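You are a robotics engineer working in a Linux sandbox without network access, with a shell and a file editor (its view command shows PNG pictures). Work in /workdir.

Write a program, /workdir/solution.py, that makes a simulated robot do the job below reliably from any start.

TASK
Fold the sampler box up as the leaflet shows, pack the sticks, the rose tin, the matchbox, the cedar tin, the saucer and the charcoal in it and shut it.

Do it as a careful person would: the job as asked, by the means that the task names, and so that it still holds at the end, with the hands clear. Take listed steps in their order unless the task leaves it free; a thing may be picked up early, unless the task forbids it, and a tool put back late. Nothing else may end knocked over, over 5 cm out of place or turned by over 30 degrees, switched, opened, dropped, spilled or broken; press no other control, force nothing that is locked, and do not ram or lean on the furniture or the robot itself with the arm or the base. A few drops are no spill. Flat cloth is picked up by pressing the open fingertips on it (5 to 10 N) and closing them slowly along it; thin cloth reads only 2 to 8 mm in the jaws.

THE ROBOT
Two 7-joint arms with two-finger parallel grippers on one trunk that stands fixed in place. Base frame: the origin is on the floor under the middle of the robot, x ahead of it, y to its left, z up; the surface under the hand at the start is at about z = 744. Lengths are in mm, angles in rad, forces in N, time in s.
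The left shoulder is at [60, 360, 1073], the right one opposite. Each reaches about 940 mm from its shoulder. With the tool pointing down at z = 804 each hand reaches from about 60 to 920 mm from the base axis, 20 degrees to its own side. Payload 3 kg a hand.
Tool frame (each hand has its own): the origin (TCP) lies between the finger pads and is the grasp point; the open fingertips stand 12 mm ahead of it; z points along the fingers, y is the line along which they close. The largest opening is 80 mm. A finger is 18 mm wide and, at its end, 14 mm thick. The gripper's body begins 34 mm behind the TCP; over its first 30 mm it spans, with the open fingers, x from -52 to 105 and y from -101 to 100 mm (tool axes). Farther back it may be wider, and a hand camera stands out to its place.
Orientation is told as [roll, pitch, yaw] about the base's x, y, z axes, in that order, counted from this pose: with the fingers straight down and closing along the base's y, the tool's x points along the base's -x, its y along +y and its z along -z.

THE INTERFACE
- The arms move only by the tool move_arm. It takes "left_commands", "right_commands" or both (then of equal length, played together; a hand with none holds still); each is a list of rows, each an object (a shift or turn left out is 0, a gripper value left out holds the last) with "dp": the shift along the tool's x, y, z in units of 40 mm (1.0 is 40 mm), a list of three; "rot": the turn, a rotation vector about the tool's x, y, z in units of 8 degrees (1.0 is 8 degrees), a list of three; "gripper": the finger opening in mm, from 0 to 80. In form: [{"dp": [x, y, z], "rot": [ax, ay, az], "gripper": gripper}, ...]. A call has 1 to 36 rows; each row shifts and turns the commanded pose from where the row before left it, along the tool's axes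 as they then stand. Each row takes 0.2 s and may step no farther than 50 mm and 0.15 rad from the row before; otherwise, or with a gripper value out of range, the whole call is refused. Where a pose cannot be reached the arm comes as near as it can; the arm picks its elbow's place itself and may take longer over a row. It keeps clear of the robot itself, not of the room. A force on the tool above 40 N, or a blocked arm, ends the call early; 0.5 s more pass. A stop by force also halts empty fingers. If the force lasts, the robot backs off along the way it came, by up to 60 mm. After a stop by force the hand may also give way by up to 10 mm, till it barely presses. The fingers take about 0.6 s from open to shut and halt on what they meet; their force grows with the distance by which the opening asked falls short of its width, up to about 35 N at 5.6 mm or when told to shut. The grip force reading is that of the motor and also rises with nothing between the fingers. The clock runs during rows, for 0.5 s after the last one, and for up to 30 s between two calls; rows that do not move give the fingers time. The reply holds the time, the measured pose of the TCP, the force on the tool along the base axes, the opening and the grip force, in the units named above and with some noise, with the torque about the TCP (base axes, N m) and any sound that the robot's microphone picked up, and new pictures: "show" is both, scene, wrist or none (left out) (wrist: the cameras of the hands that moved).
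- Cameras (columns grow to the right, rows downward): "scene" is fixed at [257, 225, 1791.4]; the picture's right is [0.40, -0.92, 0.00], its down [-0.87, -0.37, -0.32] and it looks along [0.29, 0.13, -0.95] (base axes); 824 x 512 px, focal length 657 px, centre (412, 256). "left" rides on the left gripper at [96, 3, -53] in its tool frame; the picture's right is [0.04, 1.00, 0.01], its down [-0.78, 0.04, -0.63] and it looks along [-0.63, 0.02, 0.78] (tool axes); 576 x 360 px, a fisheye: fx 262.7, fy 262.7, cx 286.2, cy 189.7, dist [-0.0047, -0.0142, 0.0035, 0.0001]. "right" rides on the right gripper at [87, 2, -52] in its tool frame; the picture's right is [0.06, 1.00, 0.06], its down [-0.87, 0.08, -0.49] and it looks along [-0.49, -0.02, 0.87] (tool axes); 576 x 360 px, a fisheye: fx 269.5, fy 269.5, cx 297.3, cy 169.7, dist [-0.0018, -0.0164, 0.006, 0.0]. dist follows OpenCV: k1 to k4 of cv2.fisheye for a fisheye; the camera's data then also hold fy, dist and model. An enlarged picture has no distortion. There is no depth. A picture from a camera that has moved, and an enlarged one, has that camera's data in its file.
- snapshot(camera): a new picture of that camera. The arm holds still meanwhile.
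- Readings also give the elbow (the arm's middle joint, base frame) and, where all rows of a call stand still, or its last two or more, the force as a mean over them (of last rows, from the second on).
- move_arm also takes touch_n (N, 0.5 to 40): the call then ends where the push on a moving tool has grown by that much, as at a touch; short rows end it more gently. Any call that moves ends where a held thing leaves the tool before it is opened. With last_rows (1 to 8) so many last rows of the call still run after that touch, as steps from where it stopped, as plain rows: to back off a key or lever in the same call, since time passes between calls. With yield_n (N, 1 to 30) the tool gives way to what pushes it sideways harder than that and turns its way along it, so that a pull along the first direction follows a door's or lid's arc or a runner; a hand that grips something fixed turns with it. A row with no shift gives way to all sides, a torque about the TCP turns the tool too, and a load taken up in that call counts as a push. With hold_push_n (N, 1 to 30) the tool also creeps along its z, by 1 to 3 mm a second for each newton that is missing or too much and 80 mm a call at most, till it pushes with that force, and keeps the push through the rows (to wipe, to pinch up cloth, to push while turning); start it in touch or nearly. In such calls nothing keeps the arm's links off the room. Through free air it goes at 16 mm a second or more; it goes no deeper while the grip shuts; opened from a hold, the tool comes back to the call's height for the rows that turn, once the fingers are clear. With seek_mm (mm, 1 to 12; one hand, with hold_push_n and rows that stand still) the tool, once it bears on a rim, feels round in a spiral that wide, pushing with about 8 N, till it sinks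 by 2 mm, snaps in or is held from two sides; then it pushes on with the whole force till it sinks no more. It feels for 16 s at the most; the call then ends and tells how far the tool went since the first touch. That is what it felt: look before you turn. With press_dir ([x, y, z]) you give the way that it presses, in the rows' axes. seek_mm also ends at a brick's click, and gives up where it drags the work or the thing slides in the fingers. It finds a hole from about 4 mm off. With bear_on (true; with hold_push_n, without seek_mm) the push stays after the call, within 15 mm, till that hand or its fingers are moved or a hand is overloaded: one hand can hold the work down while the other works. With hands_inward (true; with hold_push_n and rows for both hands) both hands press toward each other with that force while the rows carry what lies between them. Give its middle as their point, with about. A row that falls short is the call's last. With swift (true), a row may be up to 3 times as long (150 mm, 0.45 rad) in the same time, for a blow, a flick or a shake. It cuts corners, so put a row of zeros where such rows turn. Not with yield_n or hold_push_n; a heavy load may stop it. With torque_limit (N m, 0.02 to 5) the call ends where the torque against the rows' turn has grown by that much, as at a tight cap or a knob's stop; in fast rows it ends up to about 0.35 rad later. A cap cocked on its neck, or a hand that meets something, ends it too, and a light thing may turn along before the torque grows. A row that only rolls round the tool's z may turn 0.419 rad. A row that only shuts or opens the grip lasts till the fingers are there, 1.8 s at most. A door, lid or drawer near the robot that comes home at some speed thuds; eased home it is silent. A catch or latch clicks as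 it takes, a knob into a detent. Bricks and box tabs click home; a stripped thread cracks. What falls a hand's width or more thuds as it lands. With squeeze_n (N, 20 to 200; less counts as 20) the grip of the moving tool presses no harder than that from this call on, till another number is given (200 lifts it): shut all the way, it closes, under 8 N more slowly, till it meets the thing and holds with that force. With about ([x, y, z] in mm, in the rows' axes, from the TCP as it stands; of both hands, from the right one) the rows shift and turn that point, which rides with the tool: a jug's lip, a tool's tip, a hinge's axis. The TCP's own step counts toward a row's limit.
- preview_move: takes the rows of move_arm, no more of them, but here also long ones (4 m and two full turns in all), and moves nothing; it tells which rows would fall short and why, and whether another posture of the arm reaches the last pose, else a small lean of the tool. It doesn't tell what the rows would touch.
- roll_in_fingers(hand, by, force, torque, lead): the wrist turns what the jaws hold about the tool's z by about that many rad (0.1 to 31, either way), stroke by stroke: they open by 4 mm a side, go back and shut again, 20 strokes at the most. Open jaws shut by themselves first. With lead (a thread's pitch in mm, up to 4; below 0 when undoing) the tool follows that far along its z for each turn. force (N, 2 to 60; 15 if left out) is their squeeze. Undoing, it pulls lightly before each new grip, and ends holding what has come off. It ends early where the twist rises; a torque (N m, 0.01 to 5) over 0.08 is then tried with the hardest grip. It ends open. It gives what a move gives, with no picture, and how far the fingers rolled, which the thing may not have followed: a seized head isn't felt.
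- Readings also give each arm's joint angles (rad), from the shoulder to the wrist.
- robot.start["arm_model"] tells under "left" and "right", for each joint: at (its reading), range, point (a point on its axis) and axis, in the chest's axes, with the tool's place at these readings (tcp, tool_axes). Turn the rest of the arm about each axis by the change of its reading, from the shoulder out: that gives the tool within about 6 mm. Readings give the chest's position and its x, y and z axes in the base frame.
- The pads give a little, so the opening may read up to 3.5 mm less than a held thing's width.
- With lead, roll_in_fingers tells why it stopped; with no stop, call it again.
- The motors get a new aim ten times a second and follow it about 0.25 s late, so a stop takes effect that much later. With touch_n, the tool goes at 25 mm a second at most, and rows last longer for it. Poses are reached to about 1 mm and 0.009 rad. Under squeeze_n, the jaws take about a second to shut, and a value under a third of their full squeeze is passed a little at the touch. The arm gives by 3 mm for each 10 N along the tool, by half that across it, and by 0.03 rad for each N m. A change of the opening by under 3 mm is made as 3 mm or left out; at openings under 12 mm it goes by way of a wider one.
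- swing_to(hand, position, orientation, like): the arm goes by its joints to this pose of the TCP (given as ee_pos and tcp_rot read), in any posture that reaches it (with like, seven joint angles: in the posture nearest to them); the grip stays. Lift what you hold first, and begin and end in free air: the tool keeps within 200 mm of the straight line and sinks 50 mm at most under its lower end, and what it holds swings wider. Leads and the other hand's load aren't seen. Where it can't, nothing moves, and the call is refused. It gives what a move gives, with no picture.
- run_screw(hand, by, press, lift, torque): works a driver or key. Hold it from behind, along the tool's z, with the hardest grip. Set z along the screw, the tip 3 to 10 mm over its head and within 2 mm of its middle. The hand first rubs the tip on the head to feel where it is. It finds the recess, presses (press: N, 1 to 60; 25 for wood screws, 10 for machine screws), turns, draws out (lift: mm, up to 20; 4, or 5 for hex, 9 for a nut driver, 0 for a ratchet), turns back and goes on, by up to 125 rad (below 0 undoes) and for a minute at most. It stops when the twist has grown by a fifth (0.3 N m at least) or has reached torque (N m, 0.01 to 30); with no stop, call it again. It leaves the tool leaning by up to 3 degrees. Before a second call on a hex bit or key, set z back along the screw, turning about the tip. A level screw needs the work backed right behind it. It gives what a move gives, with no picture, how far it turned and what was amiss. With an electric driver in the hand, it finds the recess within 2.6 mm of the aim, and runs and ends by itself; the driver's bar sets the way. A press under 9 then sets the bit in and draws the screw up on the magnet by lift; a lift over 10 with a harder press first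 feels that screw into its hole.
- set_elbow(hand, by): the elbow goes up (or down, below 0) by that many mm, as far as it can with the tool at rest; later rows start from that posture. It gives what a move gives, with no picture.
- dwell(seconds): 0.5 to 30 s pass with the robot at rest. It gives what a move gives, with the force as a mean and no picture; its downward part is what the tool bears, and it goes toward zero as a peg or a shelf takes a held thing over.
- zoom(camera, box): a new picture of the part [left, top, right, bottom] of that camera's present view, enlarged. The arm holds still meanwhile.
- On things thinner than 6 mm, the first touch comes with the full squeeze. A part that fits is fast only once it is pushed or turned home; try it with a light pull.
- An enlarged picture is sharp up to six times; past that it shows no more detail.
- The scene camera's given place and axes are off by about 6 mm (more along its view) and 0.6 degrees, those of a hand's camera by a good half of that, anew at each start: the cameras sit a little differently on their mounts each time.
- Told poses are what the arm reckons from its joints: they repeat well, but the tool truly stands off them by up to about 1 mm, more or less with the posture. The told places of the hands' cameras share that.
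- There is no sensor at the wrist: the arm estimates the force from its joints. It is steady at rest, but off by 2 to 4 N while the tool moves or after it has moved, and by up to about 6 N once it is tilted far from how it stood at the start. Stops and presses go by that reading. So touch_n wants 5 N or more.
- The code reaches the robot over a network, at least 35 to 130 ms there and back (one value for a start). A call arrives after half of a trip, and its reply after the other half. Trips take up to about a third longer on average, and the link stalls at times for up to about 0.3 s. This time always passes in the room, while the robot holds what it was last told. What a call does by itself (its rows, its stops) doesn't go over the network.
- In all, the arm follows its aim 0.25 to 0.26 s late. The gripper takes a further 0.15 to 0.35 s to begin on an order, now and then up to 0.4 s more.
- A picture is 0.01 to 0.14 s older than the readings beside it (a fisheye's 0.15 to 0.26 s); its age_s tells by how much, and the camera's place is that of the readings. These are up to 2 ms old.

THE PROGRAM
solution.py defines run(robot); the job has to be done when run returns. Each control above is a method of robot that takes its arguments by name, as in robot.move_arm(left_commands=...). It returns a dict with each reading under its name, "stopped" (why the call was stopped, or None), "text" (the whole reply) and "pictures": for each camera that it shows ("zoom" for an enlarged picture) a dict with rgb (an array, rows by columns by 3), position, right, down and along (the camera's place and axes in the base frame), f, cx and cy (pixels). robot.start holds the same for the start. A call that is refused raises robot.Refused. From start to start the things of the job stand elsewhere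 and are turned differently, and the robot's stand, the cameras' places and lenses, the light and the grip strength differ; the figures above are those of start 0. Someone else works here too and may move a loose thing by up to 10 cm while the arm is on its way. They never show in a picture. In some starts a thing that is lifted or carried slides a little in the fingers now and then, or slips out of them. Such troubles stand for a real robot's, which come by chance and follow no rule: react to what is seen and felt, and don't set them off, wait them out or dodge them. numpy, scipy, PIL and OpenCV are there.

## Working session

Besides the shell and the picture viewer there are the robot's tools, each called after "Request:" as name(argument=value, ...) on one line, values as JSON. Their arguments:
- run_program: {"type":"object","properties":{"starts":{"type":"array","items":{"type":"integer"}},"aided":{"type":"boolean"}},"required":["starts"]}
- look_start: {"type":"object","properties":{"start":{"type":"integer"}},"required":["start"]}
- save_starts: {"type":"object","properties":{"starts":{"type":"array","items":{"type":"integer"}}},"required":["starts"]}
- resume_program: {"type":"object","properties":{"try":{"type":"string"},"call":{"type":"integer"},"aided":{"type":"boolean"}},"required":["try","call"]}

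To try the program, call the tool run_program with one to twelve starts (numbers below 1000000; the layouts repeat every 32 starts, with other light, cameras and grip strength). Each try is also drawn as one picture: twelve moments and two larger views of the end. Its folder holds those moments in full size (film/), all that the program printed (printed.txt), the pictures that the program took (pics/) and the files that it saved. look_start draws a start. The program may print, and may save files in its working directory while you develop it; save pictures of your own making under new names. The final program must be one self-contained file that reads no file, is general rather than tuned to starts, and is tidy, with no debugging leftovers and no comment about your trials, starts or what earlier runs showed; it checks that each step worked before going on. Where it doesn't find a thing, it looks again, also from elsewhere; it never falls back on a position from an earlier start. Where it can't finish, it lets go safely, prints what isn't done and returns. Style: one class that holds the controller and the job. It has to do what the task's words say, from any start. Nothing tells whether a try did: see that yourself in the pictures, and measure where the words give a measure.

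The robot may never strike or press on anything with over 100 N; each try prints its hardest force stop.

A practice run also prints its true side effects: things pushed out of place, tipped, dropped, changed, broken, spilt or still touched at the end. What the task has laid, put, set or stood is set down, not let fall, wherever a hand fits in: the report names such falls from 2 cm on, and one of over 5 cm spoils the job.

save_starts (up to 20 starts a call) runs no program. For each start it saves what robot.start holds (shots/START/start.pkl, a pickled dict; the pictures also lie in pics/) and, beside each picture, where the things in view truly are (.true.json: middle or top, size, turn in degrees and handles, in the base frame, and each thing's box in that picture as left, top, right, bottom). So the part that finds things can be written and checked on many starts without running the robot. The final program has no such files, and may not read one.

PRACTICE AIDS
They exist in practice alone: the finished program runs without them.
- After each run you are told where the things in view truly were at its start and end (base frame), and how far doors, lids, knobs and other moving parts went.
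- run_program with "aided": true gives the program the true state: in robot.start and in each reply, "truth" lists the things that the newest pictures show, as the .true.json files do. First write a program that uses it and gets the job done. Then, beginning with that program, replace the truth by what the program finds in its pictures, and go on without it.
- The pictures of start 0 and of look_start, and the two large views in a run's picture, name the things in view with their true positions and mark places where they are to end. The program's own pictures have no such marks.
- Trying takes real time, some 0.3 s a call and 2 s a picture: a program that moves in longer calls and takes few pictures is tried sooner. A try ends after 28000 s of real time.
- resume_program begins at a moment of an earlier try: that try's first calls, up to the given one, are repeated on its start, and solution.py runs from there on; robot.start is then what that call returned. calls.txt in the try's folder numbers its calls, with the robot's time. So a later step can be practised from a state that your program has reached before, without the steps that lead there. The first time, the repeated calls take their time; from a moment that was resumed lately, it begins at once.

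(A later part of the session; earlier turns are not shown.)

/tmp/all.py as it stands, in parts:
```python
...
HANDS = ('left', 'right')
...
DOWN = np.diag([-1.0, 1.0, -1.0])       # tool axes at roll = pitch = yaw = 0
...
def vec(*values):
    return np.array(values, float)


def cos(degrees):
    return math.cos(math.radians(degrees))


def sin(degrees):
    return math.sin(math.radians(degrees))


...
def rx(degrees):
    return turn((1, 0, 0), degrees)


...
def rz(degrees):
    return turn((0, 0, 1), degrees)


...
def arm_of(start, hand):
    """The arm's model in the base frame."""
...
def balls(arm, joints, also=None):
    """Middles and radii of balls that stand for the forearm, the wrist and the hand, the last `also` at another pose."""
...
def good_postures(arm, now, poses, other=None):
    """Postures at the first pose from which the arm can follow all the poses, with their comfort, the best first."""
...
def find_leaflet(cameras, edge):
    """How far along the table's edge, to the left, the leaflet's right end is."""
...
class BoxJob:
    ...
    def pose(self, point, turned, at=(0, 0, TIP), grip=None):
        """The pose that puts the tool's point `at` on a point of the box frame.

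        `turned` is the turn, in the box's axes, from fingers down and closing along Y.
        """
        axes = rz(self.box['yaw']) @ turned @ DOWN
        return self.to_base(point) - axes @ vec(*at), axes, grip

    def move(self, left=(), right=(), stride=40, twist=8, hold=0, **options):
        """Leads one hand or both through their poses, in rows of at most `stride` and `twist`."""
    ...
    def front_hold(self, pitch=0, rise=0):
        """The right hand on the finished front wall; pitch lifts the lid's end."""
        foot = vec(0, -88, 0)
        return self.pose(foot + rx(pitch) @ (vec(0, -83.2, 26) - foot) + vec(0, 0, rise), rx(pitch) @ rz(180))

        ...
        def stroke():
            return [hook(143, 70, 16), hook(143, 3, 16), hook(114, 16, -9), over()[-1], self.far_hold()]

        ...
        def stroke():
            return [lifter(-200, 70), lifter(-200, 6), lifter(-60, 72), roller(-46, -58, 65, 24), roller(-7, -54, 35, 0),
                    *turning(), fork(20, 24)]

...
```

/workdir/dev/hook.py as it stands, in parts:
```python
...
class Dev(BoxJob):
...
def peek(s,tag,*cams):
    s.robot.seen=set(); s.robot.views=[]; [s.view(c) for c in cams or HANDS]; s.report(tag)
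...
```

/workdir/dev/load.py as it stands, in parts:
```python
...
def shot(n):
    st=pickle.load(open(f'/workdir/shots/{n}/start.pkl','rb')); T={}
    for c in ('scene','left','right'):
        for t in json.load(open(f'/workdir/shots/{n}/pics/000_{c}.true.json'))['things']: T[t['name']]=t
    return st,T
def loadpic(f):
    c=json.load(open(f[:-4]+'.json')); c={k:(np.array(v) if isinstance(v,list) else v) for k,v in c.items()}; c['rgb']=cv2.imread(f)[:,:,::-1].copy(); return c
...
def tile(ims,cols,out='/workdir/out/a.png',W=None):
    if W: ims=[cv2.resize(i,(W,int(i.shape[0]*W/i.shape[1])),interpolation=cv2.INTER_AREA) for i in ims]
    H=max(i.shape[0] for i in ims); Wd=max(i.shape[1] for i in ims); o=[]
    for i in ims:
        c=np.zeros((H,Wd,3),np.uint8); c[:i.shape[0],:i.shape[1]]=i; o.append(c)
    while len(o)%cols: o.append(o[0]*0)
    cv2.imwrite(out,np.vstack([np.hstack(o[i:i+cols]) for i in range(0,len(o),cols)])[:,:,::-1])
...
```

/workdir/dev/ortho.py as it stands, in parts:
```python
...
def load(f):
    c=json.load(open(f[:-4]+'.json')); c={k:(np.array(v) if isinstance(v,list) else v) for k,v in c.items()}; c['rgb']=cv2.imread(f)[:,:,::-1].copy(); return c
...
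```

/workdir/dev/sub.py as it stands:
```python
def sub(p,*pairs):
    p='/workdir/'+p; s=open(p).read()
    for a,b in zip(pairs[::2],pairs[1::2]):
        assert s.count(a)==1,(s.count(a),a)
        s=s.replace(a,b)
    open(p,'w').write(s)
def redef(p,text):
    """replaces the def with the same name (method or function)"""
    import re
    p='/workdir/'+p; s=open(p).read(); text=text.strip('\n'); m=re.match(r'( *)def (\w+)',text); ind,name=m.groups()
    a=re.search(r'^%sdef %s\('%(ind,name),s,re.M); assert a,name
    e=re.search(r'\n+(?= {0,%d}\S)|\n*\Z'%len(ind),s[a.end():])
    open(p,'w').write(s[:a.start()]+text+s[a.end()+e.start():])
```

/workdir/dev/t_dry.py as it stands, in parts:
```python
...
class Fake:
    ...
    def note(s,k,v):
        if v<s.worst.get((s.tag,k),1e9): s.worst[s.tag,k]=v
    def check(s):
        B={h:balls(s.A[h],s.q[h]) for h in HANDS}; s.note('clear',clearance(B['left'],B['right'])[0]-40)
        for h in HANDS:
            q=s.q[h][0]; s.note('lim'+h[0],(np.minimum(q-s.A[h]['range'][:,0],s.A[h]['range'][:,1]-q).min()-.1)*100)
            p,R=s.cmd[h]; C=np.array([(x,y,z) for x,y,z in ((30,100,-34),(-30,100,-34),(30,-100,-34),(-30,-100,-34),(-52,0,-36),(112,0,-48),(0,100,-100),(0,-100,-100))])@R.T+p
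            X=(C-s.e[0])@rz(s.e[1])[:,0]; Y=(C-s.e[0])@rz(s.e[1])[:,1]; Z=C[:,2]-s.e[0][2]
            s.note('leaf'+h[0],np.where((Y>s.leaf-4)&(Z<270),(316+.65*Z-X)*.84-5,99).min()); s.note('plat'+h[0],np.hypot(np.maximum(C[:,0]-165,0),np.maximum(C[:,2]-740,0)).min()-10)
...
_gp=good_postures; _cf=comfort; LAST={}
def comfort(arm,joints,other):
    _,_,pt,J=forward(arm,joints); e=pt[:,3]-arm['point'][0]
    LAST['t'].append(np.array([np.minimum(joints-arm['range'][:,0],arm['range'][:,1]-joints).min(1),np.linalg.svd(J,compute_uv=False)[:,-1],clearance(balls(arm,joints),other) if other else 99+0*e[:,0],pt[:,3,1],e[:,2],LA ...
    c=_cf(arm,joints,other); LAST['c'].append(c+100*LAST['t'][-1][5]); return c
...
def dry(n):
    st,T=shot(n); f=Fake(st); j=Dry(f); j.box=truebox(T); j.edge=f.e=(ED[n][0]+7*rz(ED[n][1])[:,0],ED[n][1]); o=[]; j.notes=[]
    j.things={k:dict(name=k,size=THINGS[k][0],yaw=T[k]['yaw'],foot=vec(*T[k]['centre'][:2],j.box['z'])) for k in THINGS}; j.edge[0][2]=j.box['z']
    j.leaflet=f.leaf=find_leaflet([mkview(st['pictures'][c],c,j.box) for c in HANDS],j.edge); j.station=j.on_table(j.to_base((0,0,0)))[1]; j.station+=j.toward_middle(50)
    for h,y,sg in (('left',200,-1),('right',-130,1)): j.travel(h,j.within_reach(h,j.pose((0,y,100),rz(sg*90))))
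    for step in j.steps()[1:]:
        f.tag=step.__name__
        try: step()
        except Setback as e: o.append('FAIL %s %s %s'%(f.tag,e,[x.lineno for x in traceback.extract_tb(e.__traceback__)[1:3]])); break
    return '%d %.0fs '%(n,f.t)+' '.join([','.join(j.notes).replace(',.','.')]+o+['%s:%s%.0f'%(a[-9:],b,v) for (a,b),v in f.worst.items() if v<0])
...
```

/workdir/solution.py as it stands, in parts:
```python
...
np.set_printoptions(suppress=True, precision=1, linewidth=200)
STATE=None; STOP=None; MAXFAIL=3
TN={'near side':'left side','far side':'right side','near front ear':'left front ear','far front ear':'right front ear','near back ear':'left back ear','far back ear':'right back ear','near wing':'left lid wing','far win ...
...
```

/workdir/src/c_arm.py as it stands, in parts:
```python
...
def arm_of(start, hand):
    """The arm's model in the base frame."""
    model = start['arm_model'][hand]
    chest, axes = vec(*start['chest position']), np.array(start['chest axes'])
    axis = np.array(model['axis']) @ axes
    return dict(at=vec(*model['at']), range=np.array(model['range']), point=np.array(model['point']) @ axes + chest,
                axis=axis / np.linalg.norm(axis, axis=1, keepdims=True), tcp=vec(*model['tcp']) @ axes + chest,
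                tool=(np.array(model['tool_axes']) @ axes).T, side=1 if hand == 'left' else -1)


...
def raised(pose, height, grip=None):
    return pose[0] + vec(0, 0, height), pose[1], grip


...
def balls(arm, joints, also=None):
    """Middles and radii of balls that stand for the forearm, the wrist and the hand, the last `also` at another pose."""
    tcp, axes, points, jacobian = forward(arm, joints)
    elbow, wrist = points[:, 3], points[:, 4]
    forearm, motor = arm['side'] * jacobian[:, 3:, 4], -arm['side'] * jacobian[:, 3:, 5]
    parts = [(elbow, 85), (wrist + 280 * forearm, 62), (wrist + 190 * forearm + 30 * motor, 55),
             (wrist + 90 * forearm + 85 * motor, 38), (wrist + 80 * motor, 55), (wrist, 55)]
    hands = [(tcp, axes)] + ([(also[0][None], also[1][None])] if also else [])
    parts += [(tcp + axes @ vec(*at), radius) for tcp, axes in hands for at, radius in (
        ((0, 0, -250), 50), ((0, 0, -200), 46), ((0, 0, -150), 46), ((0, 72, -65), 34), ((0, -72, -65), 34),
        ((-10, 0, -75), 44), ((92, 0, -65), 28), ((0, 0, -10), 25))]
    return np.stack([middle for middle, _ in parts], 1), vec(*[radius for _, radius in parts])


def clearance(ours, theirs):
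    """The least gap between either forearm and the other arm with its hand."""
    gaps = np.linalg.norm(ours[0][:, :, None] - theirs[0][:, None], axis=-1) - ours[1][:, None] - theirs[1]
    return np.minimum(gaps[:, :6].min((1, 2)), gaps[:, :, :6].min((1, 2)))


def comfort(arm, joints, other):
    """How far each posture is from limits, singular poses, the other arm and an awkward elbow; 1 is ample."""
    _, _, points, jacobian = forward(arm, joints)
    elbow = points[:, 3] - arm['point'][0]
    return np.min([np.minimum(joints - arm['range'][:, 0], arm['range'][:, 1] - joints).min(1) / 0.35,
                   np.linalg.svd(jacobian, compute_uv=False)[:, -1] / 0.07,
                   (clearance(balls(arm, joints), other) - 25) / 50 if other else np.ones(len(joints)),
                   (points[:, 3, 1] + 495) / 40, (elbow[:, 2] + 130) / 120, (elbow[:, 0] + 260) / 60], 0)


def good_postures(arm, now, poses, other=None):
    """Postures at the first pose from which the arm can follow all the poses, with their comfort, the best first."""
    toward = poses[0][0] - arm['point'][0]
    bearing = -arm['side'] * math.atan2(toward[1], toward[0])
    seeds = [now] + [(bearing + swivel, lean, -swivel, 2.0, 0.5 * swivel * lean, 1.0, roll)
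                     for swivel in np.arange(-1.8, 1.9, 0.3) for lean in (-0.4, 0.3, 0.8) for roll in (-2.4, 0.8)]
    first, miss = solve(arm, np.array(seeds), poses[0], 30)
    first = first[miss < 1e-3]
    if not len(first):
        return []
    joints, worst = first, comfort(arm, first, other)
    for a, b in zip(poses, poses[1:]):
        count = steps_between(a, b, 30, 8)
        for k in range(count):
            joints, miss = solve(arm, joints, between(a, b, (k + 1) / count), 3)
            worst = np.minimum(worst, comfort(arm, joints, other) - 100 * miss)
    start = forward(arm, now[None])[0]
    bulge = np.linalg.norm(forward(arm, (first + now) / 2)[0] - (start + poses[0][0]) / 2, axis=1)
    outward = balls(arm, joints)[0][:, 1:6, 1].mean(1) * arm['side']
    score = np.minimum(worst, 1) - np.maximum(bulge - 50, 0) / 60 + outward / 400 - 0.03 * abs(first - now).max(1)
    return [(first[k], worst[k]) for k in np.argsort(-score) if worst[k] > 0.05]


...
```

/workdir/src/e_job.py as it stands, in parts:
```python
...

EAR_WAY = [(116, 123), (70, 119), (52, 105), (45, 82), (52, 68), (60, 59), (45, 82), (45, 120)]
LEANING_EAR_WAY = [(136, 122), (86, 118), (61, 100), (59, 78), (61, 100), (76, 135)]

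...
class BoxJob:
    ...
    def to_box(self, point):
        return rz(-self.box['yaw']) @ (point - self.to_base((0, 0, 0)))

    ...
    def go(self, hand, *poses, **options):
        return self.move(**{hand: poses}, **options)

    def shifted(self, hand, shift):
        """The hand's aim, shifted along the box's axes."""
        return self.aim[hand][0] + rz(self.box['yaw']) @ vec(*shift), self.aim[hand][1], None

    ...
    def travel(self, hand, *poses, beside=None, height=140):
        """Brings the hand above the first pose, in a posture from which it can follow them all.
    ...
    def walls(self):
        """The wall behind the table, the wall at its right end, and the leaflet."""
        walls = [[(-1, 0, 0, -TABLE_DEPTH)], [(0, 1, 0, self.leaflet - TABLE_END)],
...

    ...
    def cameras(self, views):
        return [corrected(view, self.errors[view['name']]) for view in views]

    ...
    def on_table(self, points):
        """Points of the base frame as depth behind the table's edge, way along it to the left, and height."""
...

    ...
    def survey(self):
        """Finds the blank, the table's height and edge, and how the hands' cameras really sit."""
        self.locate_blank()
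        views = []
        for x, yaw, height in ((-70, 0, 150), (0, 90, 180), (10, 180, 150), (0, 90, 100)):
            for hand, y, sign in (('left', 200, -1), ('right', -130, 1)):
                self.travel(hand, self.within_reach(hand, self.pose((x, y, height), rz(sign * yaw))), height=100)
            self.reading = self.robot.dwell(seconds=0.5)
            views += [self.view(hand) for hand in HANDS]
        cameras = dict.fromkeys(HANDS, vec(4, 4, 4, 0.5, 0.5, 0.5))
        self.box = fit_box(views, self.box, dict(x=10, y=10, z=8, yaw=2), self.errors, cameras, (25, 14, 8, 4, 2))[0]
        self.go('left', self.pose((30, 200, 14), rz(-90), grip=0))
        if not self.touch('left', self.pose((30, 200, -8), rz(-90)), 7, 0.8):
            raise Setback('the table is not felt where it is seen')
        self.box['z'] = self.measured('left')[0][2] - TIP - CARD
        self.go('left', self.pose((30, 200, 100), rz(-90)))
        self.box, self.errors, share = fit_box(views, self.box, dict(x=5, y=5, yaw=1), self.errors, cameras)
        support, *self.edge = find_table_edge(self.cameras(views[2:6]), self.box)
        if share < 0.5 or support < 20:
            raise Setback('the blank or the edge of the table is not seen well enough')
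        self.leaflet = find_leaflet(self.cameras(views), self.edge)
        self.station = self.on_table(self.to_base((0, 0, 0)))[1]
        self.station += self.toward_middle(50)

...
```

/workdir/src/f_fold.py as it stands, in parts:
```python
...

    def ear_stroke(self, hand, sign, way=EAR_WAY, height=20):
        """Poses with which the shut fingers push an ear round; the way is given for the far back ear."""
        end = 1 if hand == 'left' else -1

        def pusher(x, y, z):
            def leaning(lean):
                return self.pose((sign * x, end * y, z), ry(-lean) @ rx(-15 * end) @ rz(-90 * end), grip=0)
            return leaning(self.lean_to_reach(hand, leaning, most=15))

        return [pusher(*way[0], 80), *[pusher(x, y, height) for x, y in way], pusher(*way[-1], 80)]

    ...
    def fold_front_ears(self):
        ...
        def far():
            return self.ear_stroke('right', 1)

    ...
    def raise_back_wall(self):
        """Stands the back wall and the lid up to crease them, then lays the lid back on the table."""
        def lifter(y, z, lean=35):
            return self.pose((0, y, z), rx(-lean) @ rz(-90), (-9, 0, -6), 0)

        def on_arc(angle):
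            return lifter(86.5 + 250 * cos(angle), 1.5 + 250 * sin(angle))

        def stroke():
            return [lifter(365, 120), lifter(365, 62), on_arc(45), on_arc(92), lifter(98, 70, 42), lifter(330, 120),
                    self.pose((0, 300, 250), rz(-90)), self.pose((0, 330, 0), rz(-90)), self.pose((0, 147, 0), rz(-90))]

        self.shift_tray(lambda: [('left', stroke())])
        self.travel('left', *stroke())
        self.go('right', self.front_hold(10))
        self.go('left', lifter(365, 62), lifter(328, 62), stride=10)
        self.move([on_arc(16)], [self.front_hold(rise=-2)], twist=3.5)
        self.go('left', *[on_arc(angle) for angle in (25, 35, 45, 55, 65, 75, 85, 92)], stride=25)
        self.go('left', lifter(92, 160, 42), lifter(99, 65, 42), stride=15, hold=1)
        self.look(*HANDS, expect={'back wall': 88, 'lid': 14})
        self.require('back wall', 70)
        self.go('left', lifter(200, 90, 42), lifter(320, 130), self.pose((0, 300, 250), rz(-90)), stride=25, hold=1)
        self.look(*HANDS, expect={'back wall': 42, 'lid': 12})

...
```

Request:
run_program(starts=[13], aided=true)

```text
start 13: the program ran to its end; ended at 15 s after 7 calls; force stops 0; side effects: none; picture: runs/070_start13/film.png
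truly, at the start (base frame, mm): sampler box middle [523.0, 68.0, 743.0], turned 6.0 degrees; sticks middle [540.0, -236.0, 752.0], turned 82.0 degrees; sampler box inside top [523.0, 70.0, 745.0], turned 6.0 degrees; rose tin middle [461.0, -243.0, 753.0], turned 53.0 degrees; matchbox middle [767.0, -218.0, 750.0], turned 65.0 degrees; cedar tin middle [608.0, -287.0, 753.0], turned -16.0 degrees; saucer middle [559.0, -356.0, 750.0], turned 43.0 degrees; charcoal middle [729.0, -320.0, 752.0], turned -134.0 degrees; box leaflet middle [777.0, 85.0, 874.0], turned -86.0 degrees; sampler box right side middle [634.0, 81.0, 743.0], turned to 0.0 degrees (shut 90.0, open 0.0); sampler box back wall middle [511.0, 179.0, 743.0], turned to -0.0 degrees (shut 90.0, open 0.0); sampler box right back ear middle [621.0, 191.0, 743.0], turned to 0.0 degrees (shut 90.0, open 0.0); sampler box front wall middle [535.0, -42.0, 743.0], turned to -0.0 degrees (shut 90.0, open 0.0); sampler box right front ear middle [646.0, -31.0, 743.0], turned to -0.0 degrees (shut 90.0, open 0.0); sampler box left side middle [413.0, 56.0, 743.0], turned to 0.0 degrees (shut 90.0, open 0.0); sampler box left back ear middle [401.0, 166.0, 743.0], turned to 0.0 degrees (shut 90.0, open 0.0)
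truly, at the end (base frame, mm): sampler box middle [523.0, 68.0, 743.0], turned 6.0 degrees; sticks middle [540.0, -236.0, 752.0], turned 82.0 degrees; sampler box inside top [523.0, 70.0, 745.0], turned 6.0 degrees; rose tin middle [461.0, -243.0, 753.0], turned 53.0 degrees; matchbox middle [767.0, -218.0, 750.0], turned 65.0 degrees; cedar tin middle [608.0, -287.0, 753.0], turned -16.0 degrees; saucer middle [559.0, -356.0, 750.0], turned 43.0 degrees; charcoal middle [729.0, -320.0, 752.0], turned -134.0 degrees; sampler box inner wall middle [541.0, -97.0, 743.0], turned to 0.0 degrees (shut 90.0, open 0.0); sampler box wall top middle [538.0, -70.0, 743.0], turned to -0.0 degrees (shut 90.0, open 0.0); sampler box left front ear middle [425.0, -56.0, 743.0], turned to -0.0 degrees (shut 90.0, open 0.0)
truly, parts that move: sampler box right side turns from 90 (shut) to 0 (open) degrees: 0 at the start, 0 to 0 on the way, 0 at the end; sampler box back wall turns from 90 (shut) to 0 (open) degrees: -0 at the start, -0 to -0 on the way, -0 at the end; sampler box right back ear turns from 90 (shut) to 0 (open) degrees: 0 at the start, 0 to 0 on the way, 0 at the end; sampler box front wall turns from 90 (shut) to 0 (open) degrees: -0 at the start, -0 to -0 on the way, -0 at the end; sampler box right front ear turns from 90 (shut) to 0 (open) degrees: -0 at the start, -0 to -0 on the way, -0 at the end; sampler box left side turns from 90 (shut) to 0 (open) degrees: 0 at the start, 0 to 0 on the way, 0 at the end; sampler box left back ear turns from 90 (shut) to 0 (open) degrees: 0 at the start, 0 to 0 on the way, 0 at the end; sampler box inner wall turns from 90 (shut) to 0 (open) degrees: 0 at the start, 0 to 0 on the way, 0 at the end
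```

```bash
cd /workdir; dev/py <<'E'
from load import *
F=sorted(glob.glob('../runs/070*/pics/*left.png'))[1:]; print(F); tile([loadpic(f)['rgb'] for f in F],2,W=864)
E
```

```text
['../runs/070_start13/pics/004_left.png', '../runs/070_start13/pics/008_left.png']
```

View /workdir/out/a.png

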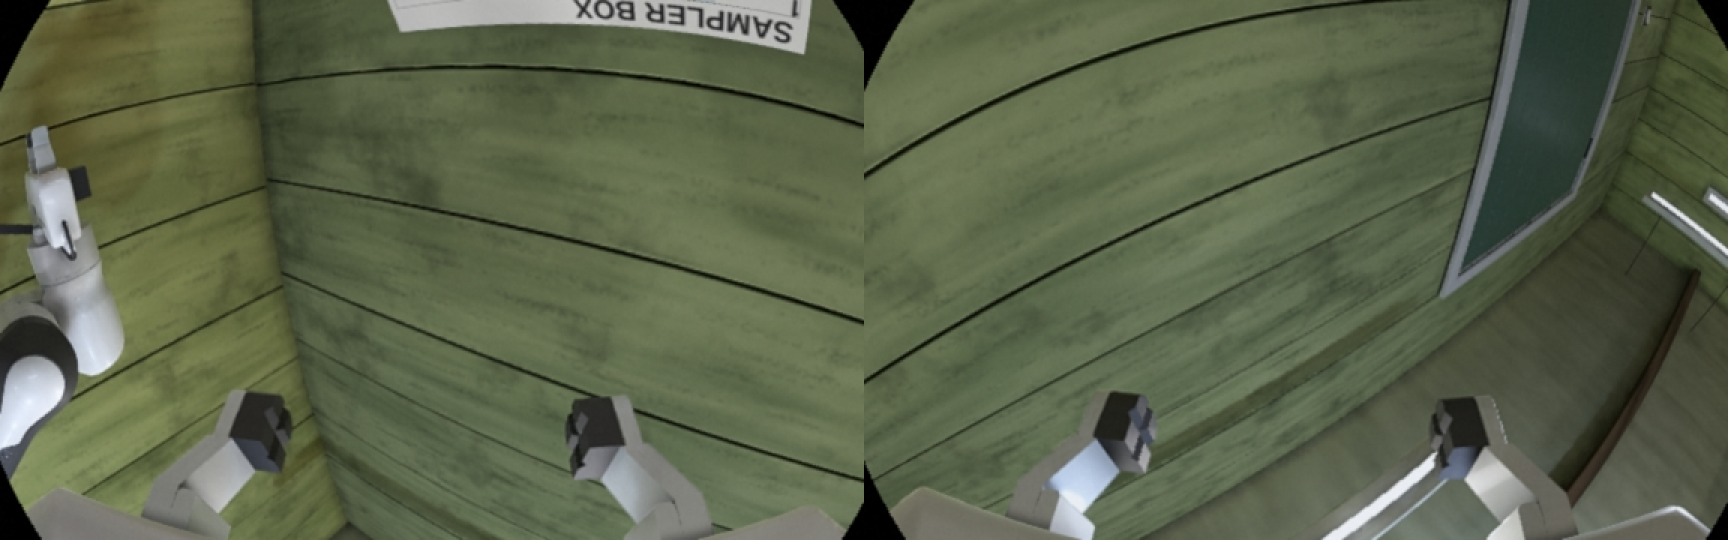

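```bash
cd /workdir; grep "travel r" runs/069_start13/log.txt | cut -c1-150; grep -a "joint angles" -m3 runs/069_start13/*.txt | head -3; ls runs/069_start13 | grep -v -e look -e fit; dev/py <<'E'
from load import *
st,T=shot(13); A=arm_of(st,'right'); e=(vec(353.7,57.5,742),3.75)
S=pickle.loads(pickle.load(open('../runs/069_start13/states.pkl','rb'))[24])['job']; print(S['station'],S['leaflet'])
mid=(S['leaflet']-410+S['station']-150)/2; p=(e[0]+rz(e[1])@vec(260,mid,290),rz(e[1])@DOWN)
now=vec(-0.8,0.6,1.5,2.1,-0.7,1.2,-0.6)
g=good_postures(A,now,[p,p])[0]; print(g[0].round(2).tolist(),g[1])
Q=now+np.linspace(0,1,6)[:,None]*(g[0]-now); B=balls(A,Q); print(((B[0]-e[0])@rz(e[1]))[:,:3,1]-B[1][:3]); print(B[0][:,0])
E
```

```text
    m #2 travel r[-70 -130 149] F[-1 -2 0] w80.0 [-0.4 0.2 1.0 2.4 -0.3 0.7 0.8] [198 -341 1368]
    m #7 travel r[1 -130 180] F[-3 -1 -0] w80.0 [-0.6 0.7 1.3 2.1 -0.8 1.0 -0.6] [286 -429 1299]
    m #12 travel r[10 -130 150] F[-1 -2 -1] w80.0 [-0.5 0.7 1.2 2.1 -0.8 0.9 -2.2] [295 -413 1294]
    m #17 travel r[-0 -131 100] F[1 -1 0] w80.0 [-0.6 0.9 1.2 2.1 -1.1 1.0 -0.5] [326 -440 1245]
    m #36 travel r[-20 -110 270] F[-0 -2 -1] w80.0 [-0.8 0.6 1.5 2.1 -0.7 1.2 -0.6] [254 -433 1325]
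    m #48 travel r[-20 -110 270] F[-0 -3 -1] w80.0 [-0.8 0.6 1.5 2.1 -0.7 1.2 -0.6] [254 -432 1325]
    m #60 travel r[-20 -110 270] F[-1 -2 -1] w80.0 [-0.8 0.6 1.5 2.1 -0.7 1.2 -0.6] [254 -433 1325]
calls.txt
film
film.png
log.txt
pics
printed.txt
solution.py
states.pkl
-2.1983625525111044e-15 -210.0
[-1.09, 0.41, 1.29, 1.98, -0.45, 1.08, 0.33] 0.9999999999999855
[[-568.6 -474.5 -384.5]
 [-573.6 -491.4 -405. ]
 [-577.7 -508.1 -426.3]
 [-580.9 -524.3 -448.4]
 [-583.3 -539.9 -471. ]
 [-584.7 -554.7 -493.7]]
[[ 246.8 -434.1 1330.5]
 [ 237.3 -439.8 1335.5]
 [ 227.6 -444.5 1340.4]
 [ 217.8 -448.4 1345. ]
 [ 207.9 -451.4 1349.6]
 [ 198.  -453.5 1354. ]]
```

```bash
cd /workdir; dev/py <<'E'
from sub import *
C='src/c_arm.py'; E='src/e_job.py'
sub(C,"""                tool=(np.array(model['tool_axes']) @ axes).T, side=1 if hand == 'left' else -1)""",
"""                tool=(np.array(model['tool_axes']) @ axes).T, side=1 if hand == 'left' else -1, wall=vec(0, 1, 0, -590))""",
'''"""The arm's model in the base frame."""''','''"""The arm's model in the base frame, with a cautious guess of where the wall on the right is."""''',
"""    parts = [(elbow, 85), (wrist + 280 * forearm, 62), (wrist + 190 * forearm + 30 * motor, 55),
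             (wrist + 90 * forearm + 85 * motor, 38), (wrist + 80 * motor, 55), (wrist, 55)]""",
"""    parts = [(elbow + 60 * jacobian[:, 3:, 3], 66), (elbow - 60 * jacobian[:, 3:, 3], 66), (wrist + 280 * forearm, 62),
             (wrist + 190 * forearm + 30 * motor, 55), (wrist + 90 * forearm + 85 * motor, 38), (wrist + 80 * motor, 55), (wrist, 55)]""",
"np.minimum(gaps[:, :6].min((1, 2)), gaps[:, :, :6].min((1, 2)))","np.minimum(gaps[:, :7].min((1, 2)), gaps[:, :, :7].min((1, 2)))",
"def comfort(",'''def off_wall(arm, joints):
    """How well each posture keeps off the wall on the right; 1 is ample."""
    middles, radii = balls(arm, joints)
    return ((middles @ arm['wall'][:3] - arm['wall'][3] - radii).min(1) - 20) / 30


def comfort(''',
"(points[:, 3, 1] + 495) / 40,","off_wall(arm, joints),",
"the other arm and an awkward elbow","the other arm, the wall and an awkward elbow",
"""    joints, worst = first, comfort(arm, first, other)
""","""    joints, worst = first, comfort(arm, first, other)
    for share in (0.3, 0.5, 0.7):
        worst = np.minimum(worst, off_wall(arm, now + share * (first - now)) + 0.3)
""")
sub(E,"""        self.leaflet = find_leaflet(self.cameras(views), self.edge)
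""","""        self.leaflet = find_leaflet(self.cameras(views), self.edge)
        self.arms['right']['wall'], = self.walls()[1]
""")
sub('dev/t_dry.py',"j.station=j.on_table(","j.arms['right']['wall'],=j.walls()[1]; f.A=j.arms; j.station=j.on_table(",
"            p,R=s.cmd[h]; C=","            s.note('wall',off_wall(s.A[h],s.q[h])[0]*30+10); p,R=s.cmd[h]; C=")
from load import *
st,T=shot(13); A=arm_of(st,'right'); e=(vec(353.7,57.5,742),3.75)
B=balls(A,np.array([[-0.974, 0.417, 1.307, 2.007, -0.445, 1.086, 0.051],(-0.8,0.6,1.5,2.1,-0.7,1.2,-0.6)])); print(((B[0]-e[0])@rz(e[1]))[:,:3,1]-B[1][:3])
E
cat > dev/x.py <<'E'

def sweep_ear(s,hand,stroke):
    s.travel(hand, *stroke, height=90)
    s.go(hand, raised(stroke[0], -15, 0), hold=2)
    s.go(hand, stroke[1], stride=20)
    s.go(hand, *stroke[2:7], stride=12, hold=1); s.peek('deep',hand)
    sg=np.sign(s.to_box(stroke[0][0])[0])
    for k in range(2): s.go(hand,s.shifted(hand,(sg*3,0,0)),stride=2,hold=1); s.peek('deeper',hand)
    s.go(hand, *stroke[7:], stride=12, hold=1)
Dev.sweep_ear=sweep_ear
MAXFAIL=0
_r=run
def run(robot):
    global STATE
    st=pickle.loads(STATE)
    for a in st['job']['arms'].values(): a.setdefault('wall',vec(0,1,0,-640))
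    STATE=pickle.dumps(st); _r(robot)
E
X=dev/x.py dev/build 069_start21 155
```

```text
[[-496.8 -604.  -520.5]
 [-509.2 -590.  -474.5]]
```

Request:
resume_program(try="069_start21", call=155, aided=true)

```text
start 21: the program ran to its end; ended at 292 s after 58 calls; force stops 0; side effects: sampler front is still touched; sampler inner is still touched; sampler lid is still touched; sampler flap is still touched; picture: runs/071_start21/film.png
truly, at the start (base frame, mm): sampler box middle [635.0, -20.0, 747.0], turned -4.0 degrees; sticks middle [550.0, -409.0, 756.0], turned -29.0 degrees; sampler box inside top [635.0, -18.0, 749.0], turned -4.0 degrees; rose tin middle [682.0, -443.0, 757.0], turned 38.0 degrees; matchbox middle [483.0, -472.0, 754.0], turned -109.0 degrees; cedar tin middle [712.0, -346.0, 757.0], turned 123.0 degrees; saucer middle [565.0, -300.0, 754.0], turned -157.0 degrees; charcoal middle [839.0, -440.0, 756.0], turned 105.0 degrees; sampler box left side middle [524.0, -12.0, 747.0], turned to 0.0 degrees (shut 90.0, open 0.0); sampler box left front ear middle [516.0, -124.0, 747.0], turned to -0.0 degrees (shut 90.0, open 0.0); sampler box left back ear middle [532.0, 99.0, 747.0], turned to 0.0 degrees (shut 90.0, open 0.0); sampler box front wall middle [627.0, -131.0, 747.0], turned to -0.0 degrees (shut 90.0, open 0.0); sampler box wall top middle [625.0, -158.0, 747.0], turned to -0.0 degrees (shut 90.0, open 0.0); sampler box inner wall middle [623.0, -186.0, 747.0], turned to 0.0 degrees (shut 90.0, open 0.0); sampler box back wall middle [643.0, 91.0, 747.0], turned to -0.0 degrees (shut 90.0, open 0.0); sampler box left lid wing middle [550.0, 208.0, 747.0], turned to 0.0 degrees (shut 90.0, open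 0.0)
truly, at the end (base frame, mm): sampler box middle [569.0, -13.0, 747.0], turned -10.0 degrees; sticks middle [550.0, -409.0, 756.0], turned -29.0 degrees; sampler box inside top [569.0, -11.0, 749.0], turned -10.0 degrees; rose tin middle [682.0, -443.0, 757.0], turned 38.0 degrees; matchbox middle [483.0, -472.0, 754.0], turned -109.0 degrees; cedar tin middle [712.0, -346.0, 757.0], turned 123.0 degrees; saucer middle [565.0, -300.0, 754.0], turned -157.0 degrees; charcoal middle [839.0, -440.0, 756.0], turned 105.0 degrees; sampler box inner wall middle [555.0, -91.0, 772.0], turned to 90.9 degrees (shut 90.0, open 0.0); sampler box front wall middle [554.0, -98.0, 772.0], turned to 90.5 degrees (shut 90.0, open 0.0); sampler box wall top middle [554.0, -94.0, 796.0], turned to 89.7 degrees (shut 90.0, open 0.0); sampler box back wall middle [587.0, 92.0, 762.0], turned to 35.7 degrees (shut 90.0, open 0.0); sampler box lid middle [581.0, 57.0, 836.0], turned to 96.8 degrees (shut 90.0, open 0.0); sampler box right front ear middle [611.0, -105.0, 772.0], turned to 90.0 degrees (shut 90.0, open 0.0); sampler box left back ear middle [524.0, 76.0, 772.0], turned to 96.2 degrees (shut 90.0, open 0.0); sampler box right back ear middle [641.0, 56.0, 772.0], turned to 96.0 degrees (shut 90.0, open 0.0)
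truly, parts that move: sampler box left side turns from 90 (shut) to 0 (open) degrees: 0 at the start, 0 to 133.8 on the way, 89.2 at the end; sampler box left front ear turns from 90 (shut) to 0 (open) degrees: -0 at the start, -0 to 109.3 on the way, 90 at the end; sampler box left back ear turns from 90 (shut) to 0 (open) degrees: 0 at the start, 0 to 172 on the way, 96.2 at the end; sampler box front wall turns from 90 (shut) to 0 (open) degrees: -0 at the start, -0 to 90.8 on the way, 90.5 at the end; sampler box wall top turns from 90 (shut) to 0 (open) degrees: -0 at the start, -0 to 98.8 on the way, 89.7 at the end; sampler box inner wall turns from 90 (shut) to 0 (open) degrees: 0 at the start, 0 to 107.7 on the way, 90.9 at the end; sampler box back wall turns from 90 (shut) to 0 (open) degrees: -0 at the start, -2.4 to 35.8 on the way, 35.7 at the end; sampler box left lid wing turns from 90 (shut) to 0 (open) degrees: 0 at the start, 0 to 0 on the way, 0 at the end
raise back wall: the back wall stands at 35 degrees
```

```bash
cd /workdir; M=1 dev/lg 1 | cut -c1-150 | head -70
```

```text
#### runs/071_start21
== fold_back_ears MARK 155 0s
    m #156 pinch:4 r[-0 -84 88] F[1 1 -0] w30.4 c218
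    m #157 travel r[0 -83 88] F[1 1 0] w30.4 [-0.5 0.7 1.0 2.1 -0.9 0.8 -2.0] [307 -421 1278]
    m #158 pinch:5 r[-0 -83 61] F[1 0 1] w33.3 c220
    m #159 pinch:6 r[0 -83 26] F[0 1 1] w33.3 c222
    m #160 pinch:8 r[0 -83 26] F[0 1 1] w9.6 c223
    m #161 shift_tray:7 r[0 -83 26] F[-0 1 1] w9.6 c223
    m #162 shift_tray:9 r[-0 -83 26] F[1 -1 2] w9.6 c210
    m #163 shift_tray:10 r[-0 -83 26] F[-2 -4 14] w9.6 c211
  L #165 shift_tray:11 0.76 mv[-0 0 -0] err[0.3 -0.6 -0.6] y0.5 FW=89 WT=91 IW=91 NS=88 NFE=90 FS=89 FFE=90
    m #166 travel l[-116 123 80] F[0 1 -0] w28.2 [-1.0 1.1 1.3 2.4 -1.3 0.8 -0.5] [275 573 1195]
    m #167 sweep_ear:2 l[-116 122 65] F[1 0 -0] w0.0 r[1 -83 26] F[-2 -4 14] w9.6 c199
    m #168 sweep_ear:3 l[-116 123 20] F[-0 -0 -0] w0.0 r[1 -83 26] F[-2 -3 12] w9.6 c216
    m #169 sweep_ear:4 l[-59 58 20] F[2 1 -0] w0.0 r[1 -83 26] F[-1 -3 13] w9.6 c160
  L #170 deep  err[1.3 -0.4 -0.6] y0.5 NBE=0(169)
    m #171 sweep_ear:6 l[-62 58 20] F[5 -0 1] w0.0 r[1 -83 26] F[-1 -3 13] w9.6 c159
  L #172 deeper  err[0.1 0.4 -0.6] y0.5 NBE=0(172)
    m #173 sweep_ear:6 l[-64 58 20] F[6 -1 1] w0.0 r[0 -82 26] F[-1 -2 12] w9.6 c159
  L #174 deeper  err[-1.0 1.2 -0.6] y1.5
    m #175 sweep_ear:7 l[-46 120 80] F[1 -0 -0] w0.0 r[0 -82 26] F[-1 -2 12] w9.6 c196
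  L #176 fold_back_ears:5 0.84 mv[-2 0 1] err[0.5 0.7 0.4] y0.5 NBE=97
    m #177 shift_tray:7 r[-0 -83 26] F[1 -1 2] w9.6 c197
    m #178 shift_tray:9 r[0 -83 26] F[1 1 1] w9.6 c197
    m #179 shift_tray:10 r[0 -83 26] F[-3 -3 13] w9.6 c197
  L #181 shift_tray:11 0.89 mv[0 0 -0] err[0.8 -0.2 -0.6] y0.3
    m #182 travel l[117 123 80] F[0 0 -0] w0.0 [-0.6 1.3 1.2 1.6 -1.0 1.0 -0.9] [365 458 1138]
    m #183 sweep_ear:2 l[116 123 65] F[1 -0 -0] w0.0 r[0 -83 26] F[-2 -2 13] w9.6 c149
    m #184 sweep_ear:3 l[116 123 20] F[1 -1 -1] w0.0 r[0 -83 26] F[-2 -1 12] w9.6 c134
    m #185 sweep_ear:4 l[60 59 20] F[-1 -2 -1] w0.0 r[0 -83 26] F[-0 -0 13] w9.6 c106
  L #186 deep  err[0.6 0.8 0.4] y0.3 FBE=-1(167)
    m #187 sweep_ear:6 l[63 58 20] F[-2 -2 2] w0.0 r[0 -83 26] F[-0 0 12] w9.6 c105
  L #188 deeper  err[0.6 0.8 -0.6] y0.3 FBE=-1(172)
    m #189 sweep_ear:6 l[66 58 20] F[-5 -0 3] w0.0 r[1 -82 26] F[0 1 12] w9.6 c103
  L #190 deeper  err[2.6 1.1 -0.6] y-0.7
    m #191 sweep_ear:7 l[45 120 80] F[1 -0 -2] w0.0 r[1 -82 26] F[-0 1 12] w9.6 c171
  L #192 fold_back_ears:5 0.93 mv[2 1 -1] err[0.5 0.1 0.4] y-0.0 FBE=97
== raise_back_wall MARK 193 73s
    m #194 shift_tray:7 r[-0 -83 26] F[-0 1 1] w9.6 c170
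    m #195 shift_tray:9 r[0 -83 26] F[1 1 0] w9.6 c170
    m #196 shift_tray:10 r[0 -83 26] F[-2 -2 13] w9.6 c171
  L #198 shift_tray:11 0.92 mv[1 -0 -0] err[0.1 -0.1 -0.6] y0.4
    m #199 raise_back_wal:13 l[45 120 129] F[1 -2 -2] w0.0 r[-0 -83 26] F[-2 -2 12] w9.6 c174
    m #200 travel l[0 362 131] F[1 -0 -1] w0.0 [-1.3 1.2 1.3 2.0 -0.6 1.0 -1.5] [215 628 1177]
    m #201 raise_back_wal:14 r[-1 -87 27] F[0 1 0] w9.6 c435
    m #202 raise_back_wal:15 l[1 328 43] F[1 9 -1] w0.0 c374
    m #203 raise_back_wal:16 l[1 325 51] F[1 4 -1] w0.0 r[0 -84 26] F[-0 -6 7] w9.6 c361
    m #204 raise_back_wal:17 l[1 75 232] F[1 1 -0] w0.0 c175
    m #205 raise_back_wal:18 l[3 103 53] F[-2 20 19] w0.0 r[1 -87 26] F[0 -9 6] w9.6 c206
  L #207 raise_back_wal:19 0.90 mv[2 -4 -1] err[0.4 -0.7 -0.6] y-0.0 BW=35 lid=6(97)
!! SETBACK the back wall stands at 35 degrees [('raise_back_wall', 1376), ('require', 999)]
  L #210 setback  err[0.4 -0.7 -0.6] y-0.0
!! FAIL RuntimeError('dev stop') [('attempt', 1753), ('let_go', 1850)]
  ! q left [-0.852, 1.276, 1.117, 2.086, -0.707, 0.531, -1.19]
  ! q right [-0.4, 0.833, 0.873, 2.073, -1.005, 0.744, -1.833]
  L #213 fail  err[0.4 -0.7 -0.6] y-0.0
raise back wall: the back wall stands at 35 degrees
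```

```bash
cd /workdir
cat > dev/x.py <<'E'

def raise_back_wall(self):
    def lifter(y, z, lean=35):
        return self.pose((0, y, z), rx(-lean) @ rz(-90), (-9, 0, -6), 0)
    def on_arc(angle):
        return lifter(86.5 + 250 * cos(angle), 1.5 + 250 * sin(angle))
    self.travel('left', lifter(365, 120), lifter(365, 62), on_arc(45), on_arc(92), lifter(98, 70, 42), lifter(330, 120))
    self.go('right', self.front_hold(10))
    self.go('left', lifter(365, 62), stride=10); self.peek('pitched')
    self.go('left', lifter(328, 62), stride=10); self.peek('touch')
    self.move([on_arc(16)], [self.front_hold(rise=-2)], twist=3.5); self.peek('16')
    for a in (25, 35, 45, 55, 65, 75, 85, 92): self.go('left', on_arc(a), stride=25); self.peek('a%d'%a,*HANDS,'scene')
    raise RuntimeError
Dev.raise_back_wall=raise_back_wall
E
X=dev/x.py dev/build 071_start21 193
```

```text
(no output)
```

Request:
resume_program(try="071_start21", call=193, aided=true)

```text
start 21: the program ran to its end; ended at 293 s after 47 calls; force stops 0; side effects: sampler front is still touched; sampler inner is still touched; sampler flap is still touched; picture: runs/072_start21/film.png
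truly, at the start (base frame, mm): sampler box middle [635.0, -20.0, 747.0], turned -4.0 degrees; sticks middle [550.0, -409.0, 756.0], turned -29.0 degrees; sampler box inside top [635.0, -18.0, 749.0], turned -4.0 degrees; rose tin middle [682.0, -443.0, 757.0], turned 38.0 degrees; matchbox middle [483.0, -472.0, 754.0], turned -109.0 degrees; cedar tin middle [712.0, -346.0, 757.0], turned 123.0 degrees; saucer middle [565.0, -300.0, 754.0], turned -157.0 degrees; charcoal middle [839.0, -440.0, 756.0], turned 105.0 degrees; sampler box left side middle [524.0, -12.0, 747.0], turned to 0.0 degrees (shut 90.0, open 0.0); sampler box left front ear middle [516.0, -124.0, 747.0], turned to -0.0 degrees (shut 90.0, open 0.0); sampler box left back ear middle [532.0, 99.0, 747.0], turned to 0.0 degrees (shut 90.0, open 0.0); sampler box front wall middle [627.0, -131.0, 747.0], turned to -0.0 degrees (shut 90.0, open 0.0); sampler box wall top middle [625.0, -158.0, 747.0], turned to -0.0 degrees (shut 90.0, open 0.0); sampler box inner wall middle [623.0, -186.0, 747.0], turned to 0.0 degrees (shut 90.0, open 0.0); sampler box back wall middle [643.0, 91.0, 747.0], turned to -0.0 degrees (shut 90.0, open 0.0); sampler box left lid wing middle [550.0, 208.0, 747.0], turned to 0.0 degrees (shut 90.0, open 0.0)
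truly, at the end (base frame, mm): sampler box middle [570.0, -8.0, 748.0], turned -10.0 degrees; sampler box inside top [570.0, -6.0, 749.0], turned -10.0 degrees; sampler box inner wall middle [556.0, -87.0, 772.0], turned to 90.9 degrees (shut 90.0, open 0.0); sampler box front wall middle [554.0, -93.0, 772.0], turned to 90.0 degrees (shut 90.0, open 0.0); sampler box wall top middle [555.0, -90.0, 797.0], turned to 89.7 degrees (shut 90.0, open 0.0); sampler box lid flap middle [582.0, 60.0, 975.0], turned to 2.6 degrees (shut 90.0, open 0.0); sampler box right front ear middle [612.0, -100.0, 772.0], turned to 89.6 degrees (shut 90.0, open 0.0); sampler box lid middle [585.0, 77.0, 875.0], turned to 25.1 degrees (shut 90.0, open 0.0); sampler box right side middle [655.0, -23.0, 772.0], turned to 89.2 degrees (shut 90.0, open 0.0); sampler box left side middle [484.0, 8.0, 772.0], turned to 89.2 degrees (shut 90.0, open 0.0); sampler box left lid wing middle [485.0, 94.0, 878.0], turned to 0.0 degrees (shut 90.0, open 0.0); sampler box right lid wing middle [684.0, 59.0, 878.0], turned to 0.1 degrees (shut 90.0, open 0.0); sampler box left back ear middle [525.0, 82.0, 772.0], turned to 96.2 degrees (shut 90.0, open 0.0); sampler box right back ear middle [642.0, 61.0, 772.0], turned to 96.0 degrees (shut 90.0, open 0.0); sampler box back wall middle [586.0, 84.0, 771.0], turned to 74.5 degrees (shut 90.0, open 0.0); box leaflet middle [881.0, -90.0, 879.0], turned -99.0 degrees
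truly, parts that move: sampler box left side turns from 90 (shut) to 0 (open) degrees: 0 at the start, 0 to 89.2 on the way, 89.2 at the end; sampler box left front ear turns from 90 (shut) to 0 (open) degrees: -0 at the start, -0 to -0 on the way, -0 at the end; sampler box left back ear turns from 90 (shut) to 0 (open) degrees: 0 at the start, 0 to 172 on the way, 96.2 at the end; sampler box front wall turns from 90 (shut) to 0 (open) degrees: -0 at the start, -0 to 90.5 on the way, 90 at the end; sampler box wall top turns from 90 (shut) to 0 (open) degrees: -0 at the start, -0 to 89.7 on the way, 89.7 at the end; sampler box inner wall turns from 90 (shut) to 0 (open) degrees: 0 at the start, 0 to 90.9 on the way, 90.9 at the end; sampler box back wall turns from 90 (shut) to 0 (open) degrees: -0 at the start, -0 to 74.5 on the way, 74.5 at the end; sampler box left lid wing turns from 90 (shut) to 0 (open) degrees: 0 at the start, 0 to 0 on the way, 0 at the end
```

```bash
cd /workdir; M=1 dev/lg 1 | cut -c1-150 | head -70
```

```text
#### runs/072_start21
== raise_back_wall MARK 193 0s
    m #194 raise_back_wal:5 l[42 119 129] F[1 -0 -1] w0.0 r[-1 -83 26] F[-0 0 12] w9.6 c174
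    m #195 travel l[1 361 130] F[2 -0 -1] w0.0 [-1.3 1.2 1.3 2.0 -0.6 1.0 -1.5] [220 626 1175]
    m #196 raise_back_wal:6 r[-0 -87 26] F[1 2 1] w9.6 c434
    m #197 raise_back_wal:7 l[0 362 42] F[1 -1 1] w0.0 c398
  L #199 pitched  err[0.8 -1.9 13.4] y-0.0 TILT9 FW=89 WT=91 IW=91 NS=88 NFE=90? NBE=95 FS=89 FFE=90 FBE=97
    m #200 raise_back_wal:8 l[1 329 44] F[1 4 -2] w0.0 c375
  L #202 touch  err[1.5 -5.8 10.4] y-0.0 TILT7
    m #203 raise_back_wal:9 l[1 325 52] F[1 4 0] w0.0 r[1 -84 26] F[1 -5 5] w9.6 c361
  L #205 16  err[1.8 -1.7 -0.6] y-0.0 lid=1(9)
    m #206 raise_back_wal:10 l[0 311 88] F[1 4 -1] w0.0 c365
  L #209 a25  err[1.8 -1.7 -0.6] y-0.0 lid=1(14)
    m #210 raise_back_wal:10 l[0 289 125] F[1 1 -0] w0.0 c356
  L #213 a35  err[1.6 -0.7 0.4] y-0.0 lid=1(21) flap=0(3)
    m #214 raise_back_wal:10 l[-0 261 158] F[2 -0 -1] w0.0 c341
  L #217 a45  err[1.6 -0.7 0.4] y-0.0 lid=1(25)
    m #218 raise_back_wal:10 l[0 227 187] F[1 0 -1] w0.0 c320
  L #221 a55  err[1.6 -0.7 1.4] y-0.0 TILT1
    m #222 raise_back_wal:10 l[-1 190 208] F[1 2 -2] w0.0 c285
  L #225 a65  err[1.6 -0.7 1.4] y-0.0 TILT1
    m #226 raise_back_wal:10 l[0 148 223] F[-2 1 0] w0.0 c245
  L #229 a75  err[1.6 -0.7 0.4] y-0.0 TILT1 BW=-0(56)
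    m #230 raise_back_wal:10 l[-0 106 231] F[1 1 -1] w0.0 c204
  L #233 a85  err[1.6 -0.7 0.4] y-0.0 BW=-0(67)
    m #234 raise_back_wal:10 l[0 76 231] F[0 1 -1] w0.0 c178
  L #237 a92  err[1.6 -0.7 0.4] y-0.0 BW=-0(74)
!! FAIL RuntimeError() [('attempt', 1748), ('raise_back_wall', 1893)]
  ! q left [-0.925, 1.009, 1.449, 2.096, -0.578, 0.792, -0.995]
  ! q right [-0.393, 0.838, 0.873, 2.068, -1.011, 0.742, -1.82]
  L #240 fail  err[1.6 -0.7 0.4] y-0.0
```

```bash
cd /workdir; dev/py <<'E'
from sub import *
F='src/f_fold.py'; E='src/e_job.py'
sub(E,"""EAR_WAY = [(116, 123), (70, 119), (52, 105), (45, 82), (52, 68), (60, 59), (45, 82), (45, 120)]
LEANING_EAR_WAY = [(136, 122), (86, 118), (61, 100), (59, 78), (61, 100), (76, 135)]""",
"""# Ways of the fingers round an ear. The longer a crease is held, the less it springs back.
BACK_EAR_WAY = [(116, 123), (70, 119), (52, 105), (45, 82), (52, 68), *[(62, 59)] * 8, (45, 82), (45, 120)]
FRONT_EAR_WAY = [(116, 123), (70, 119), (52, 105), (45, 82), (52, 68), *[(60, 59)] * 3, (45, 82), (45, 120)]
LEANING_EAR_WAY = [(136, 122), (86, 118), (61, 100), (59, 78), (61, 100), (76, 135)]""")
sub(F,"way=EAR_WAY, height=20","way=BACK_EAR_WAY, height=20","self.ear_stroke('right', 1)","self.ear_stroke('right', 1, FRONT_EAR_WAY)",
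"self.go('left', lifter(92, 160, 42), lifter(99, 65, 42), stride=15, hold=1)","self.go('left', lifter(74, 246, 48), lifter(88, 170, 48), lifter(101, 70, 44), stride=15, hold=1)",
"lifter(98, 70, 42), lifter(330, 120),","lifter(74, 246, 48), lifter(101, 70, 44), lifter(330, 120),",
"lifter(200, 90, 42), lifter(320, 130)","lifter(200, 90, 44), lifter(320, 130)")
E
dev/build 071_start21 193; sed -i 's/MAXFAIL=3/MAXFAIL=0/' solution.py
```

```text
(no output)
```

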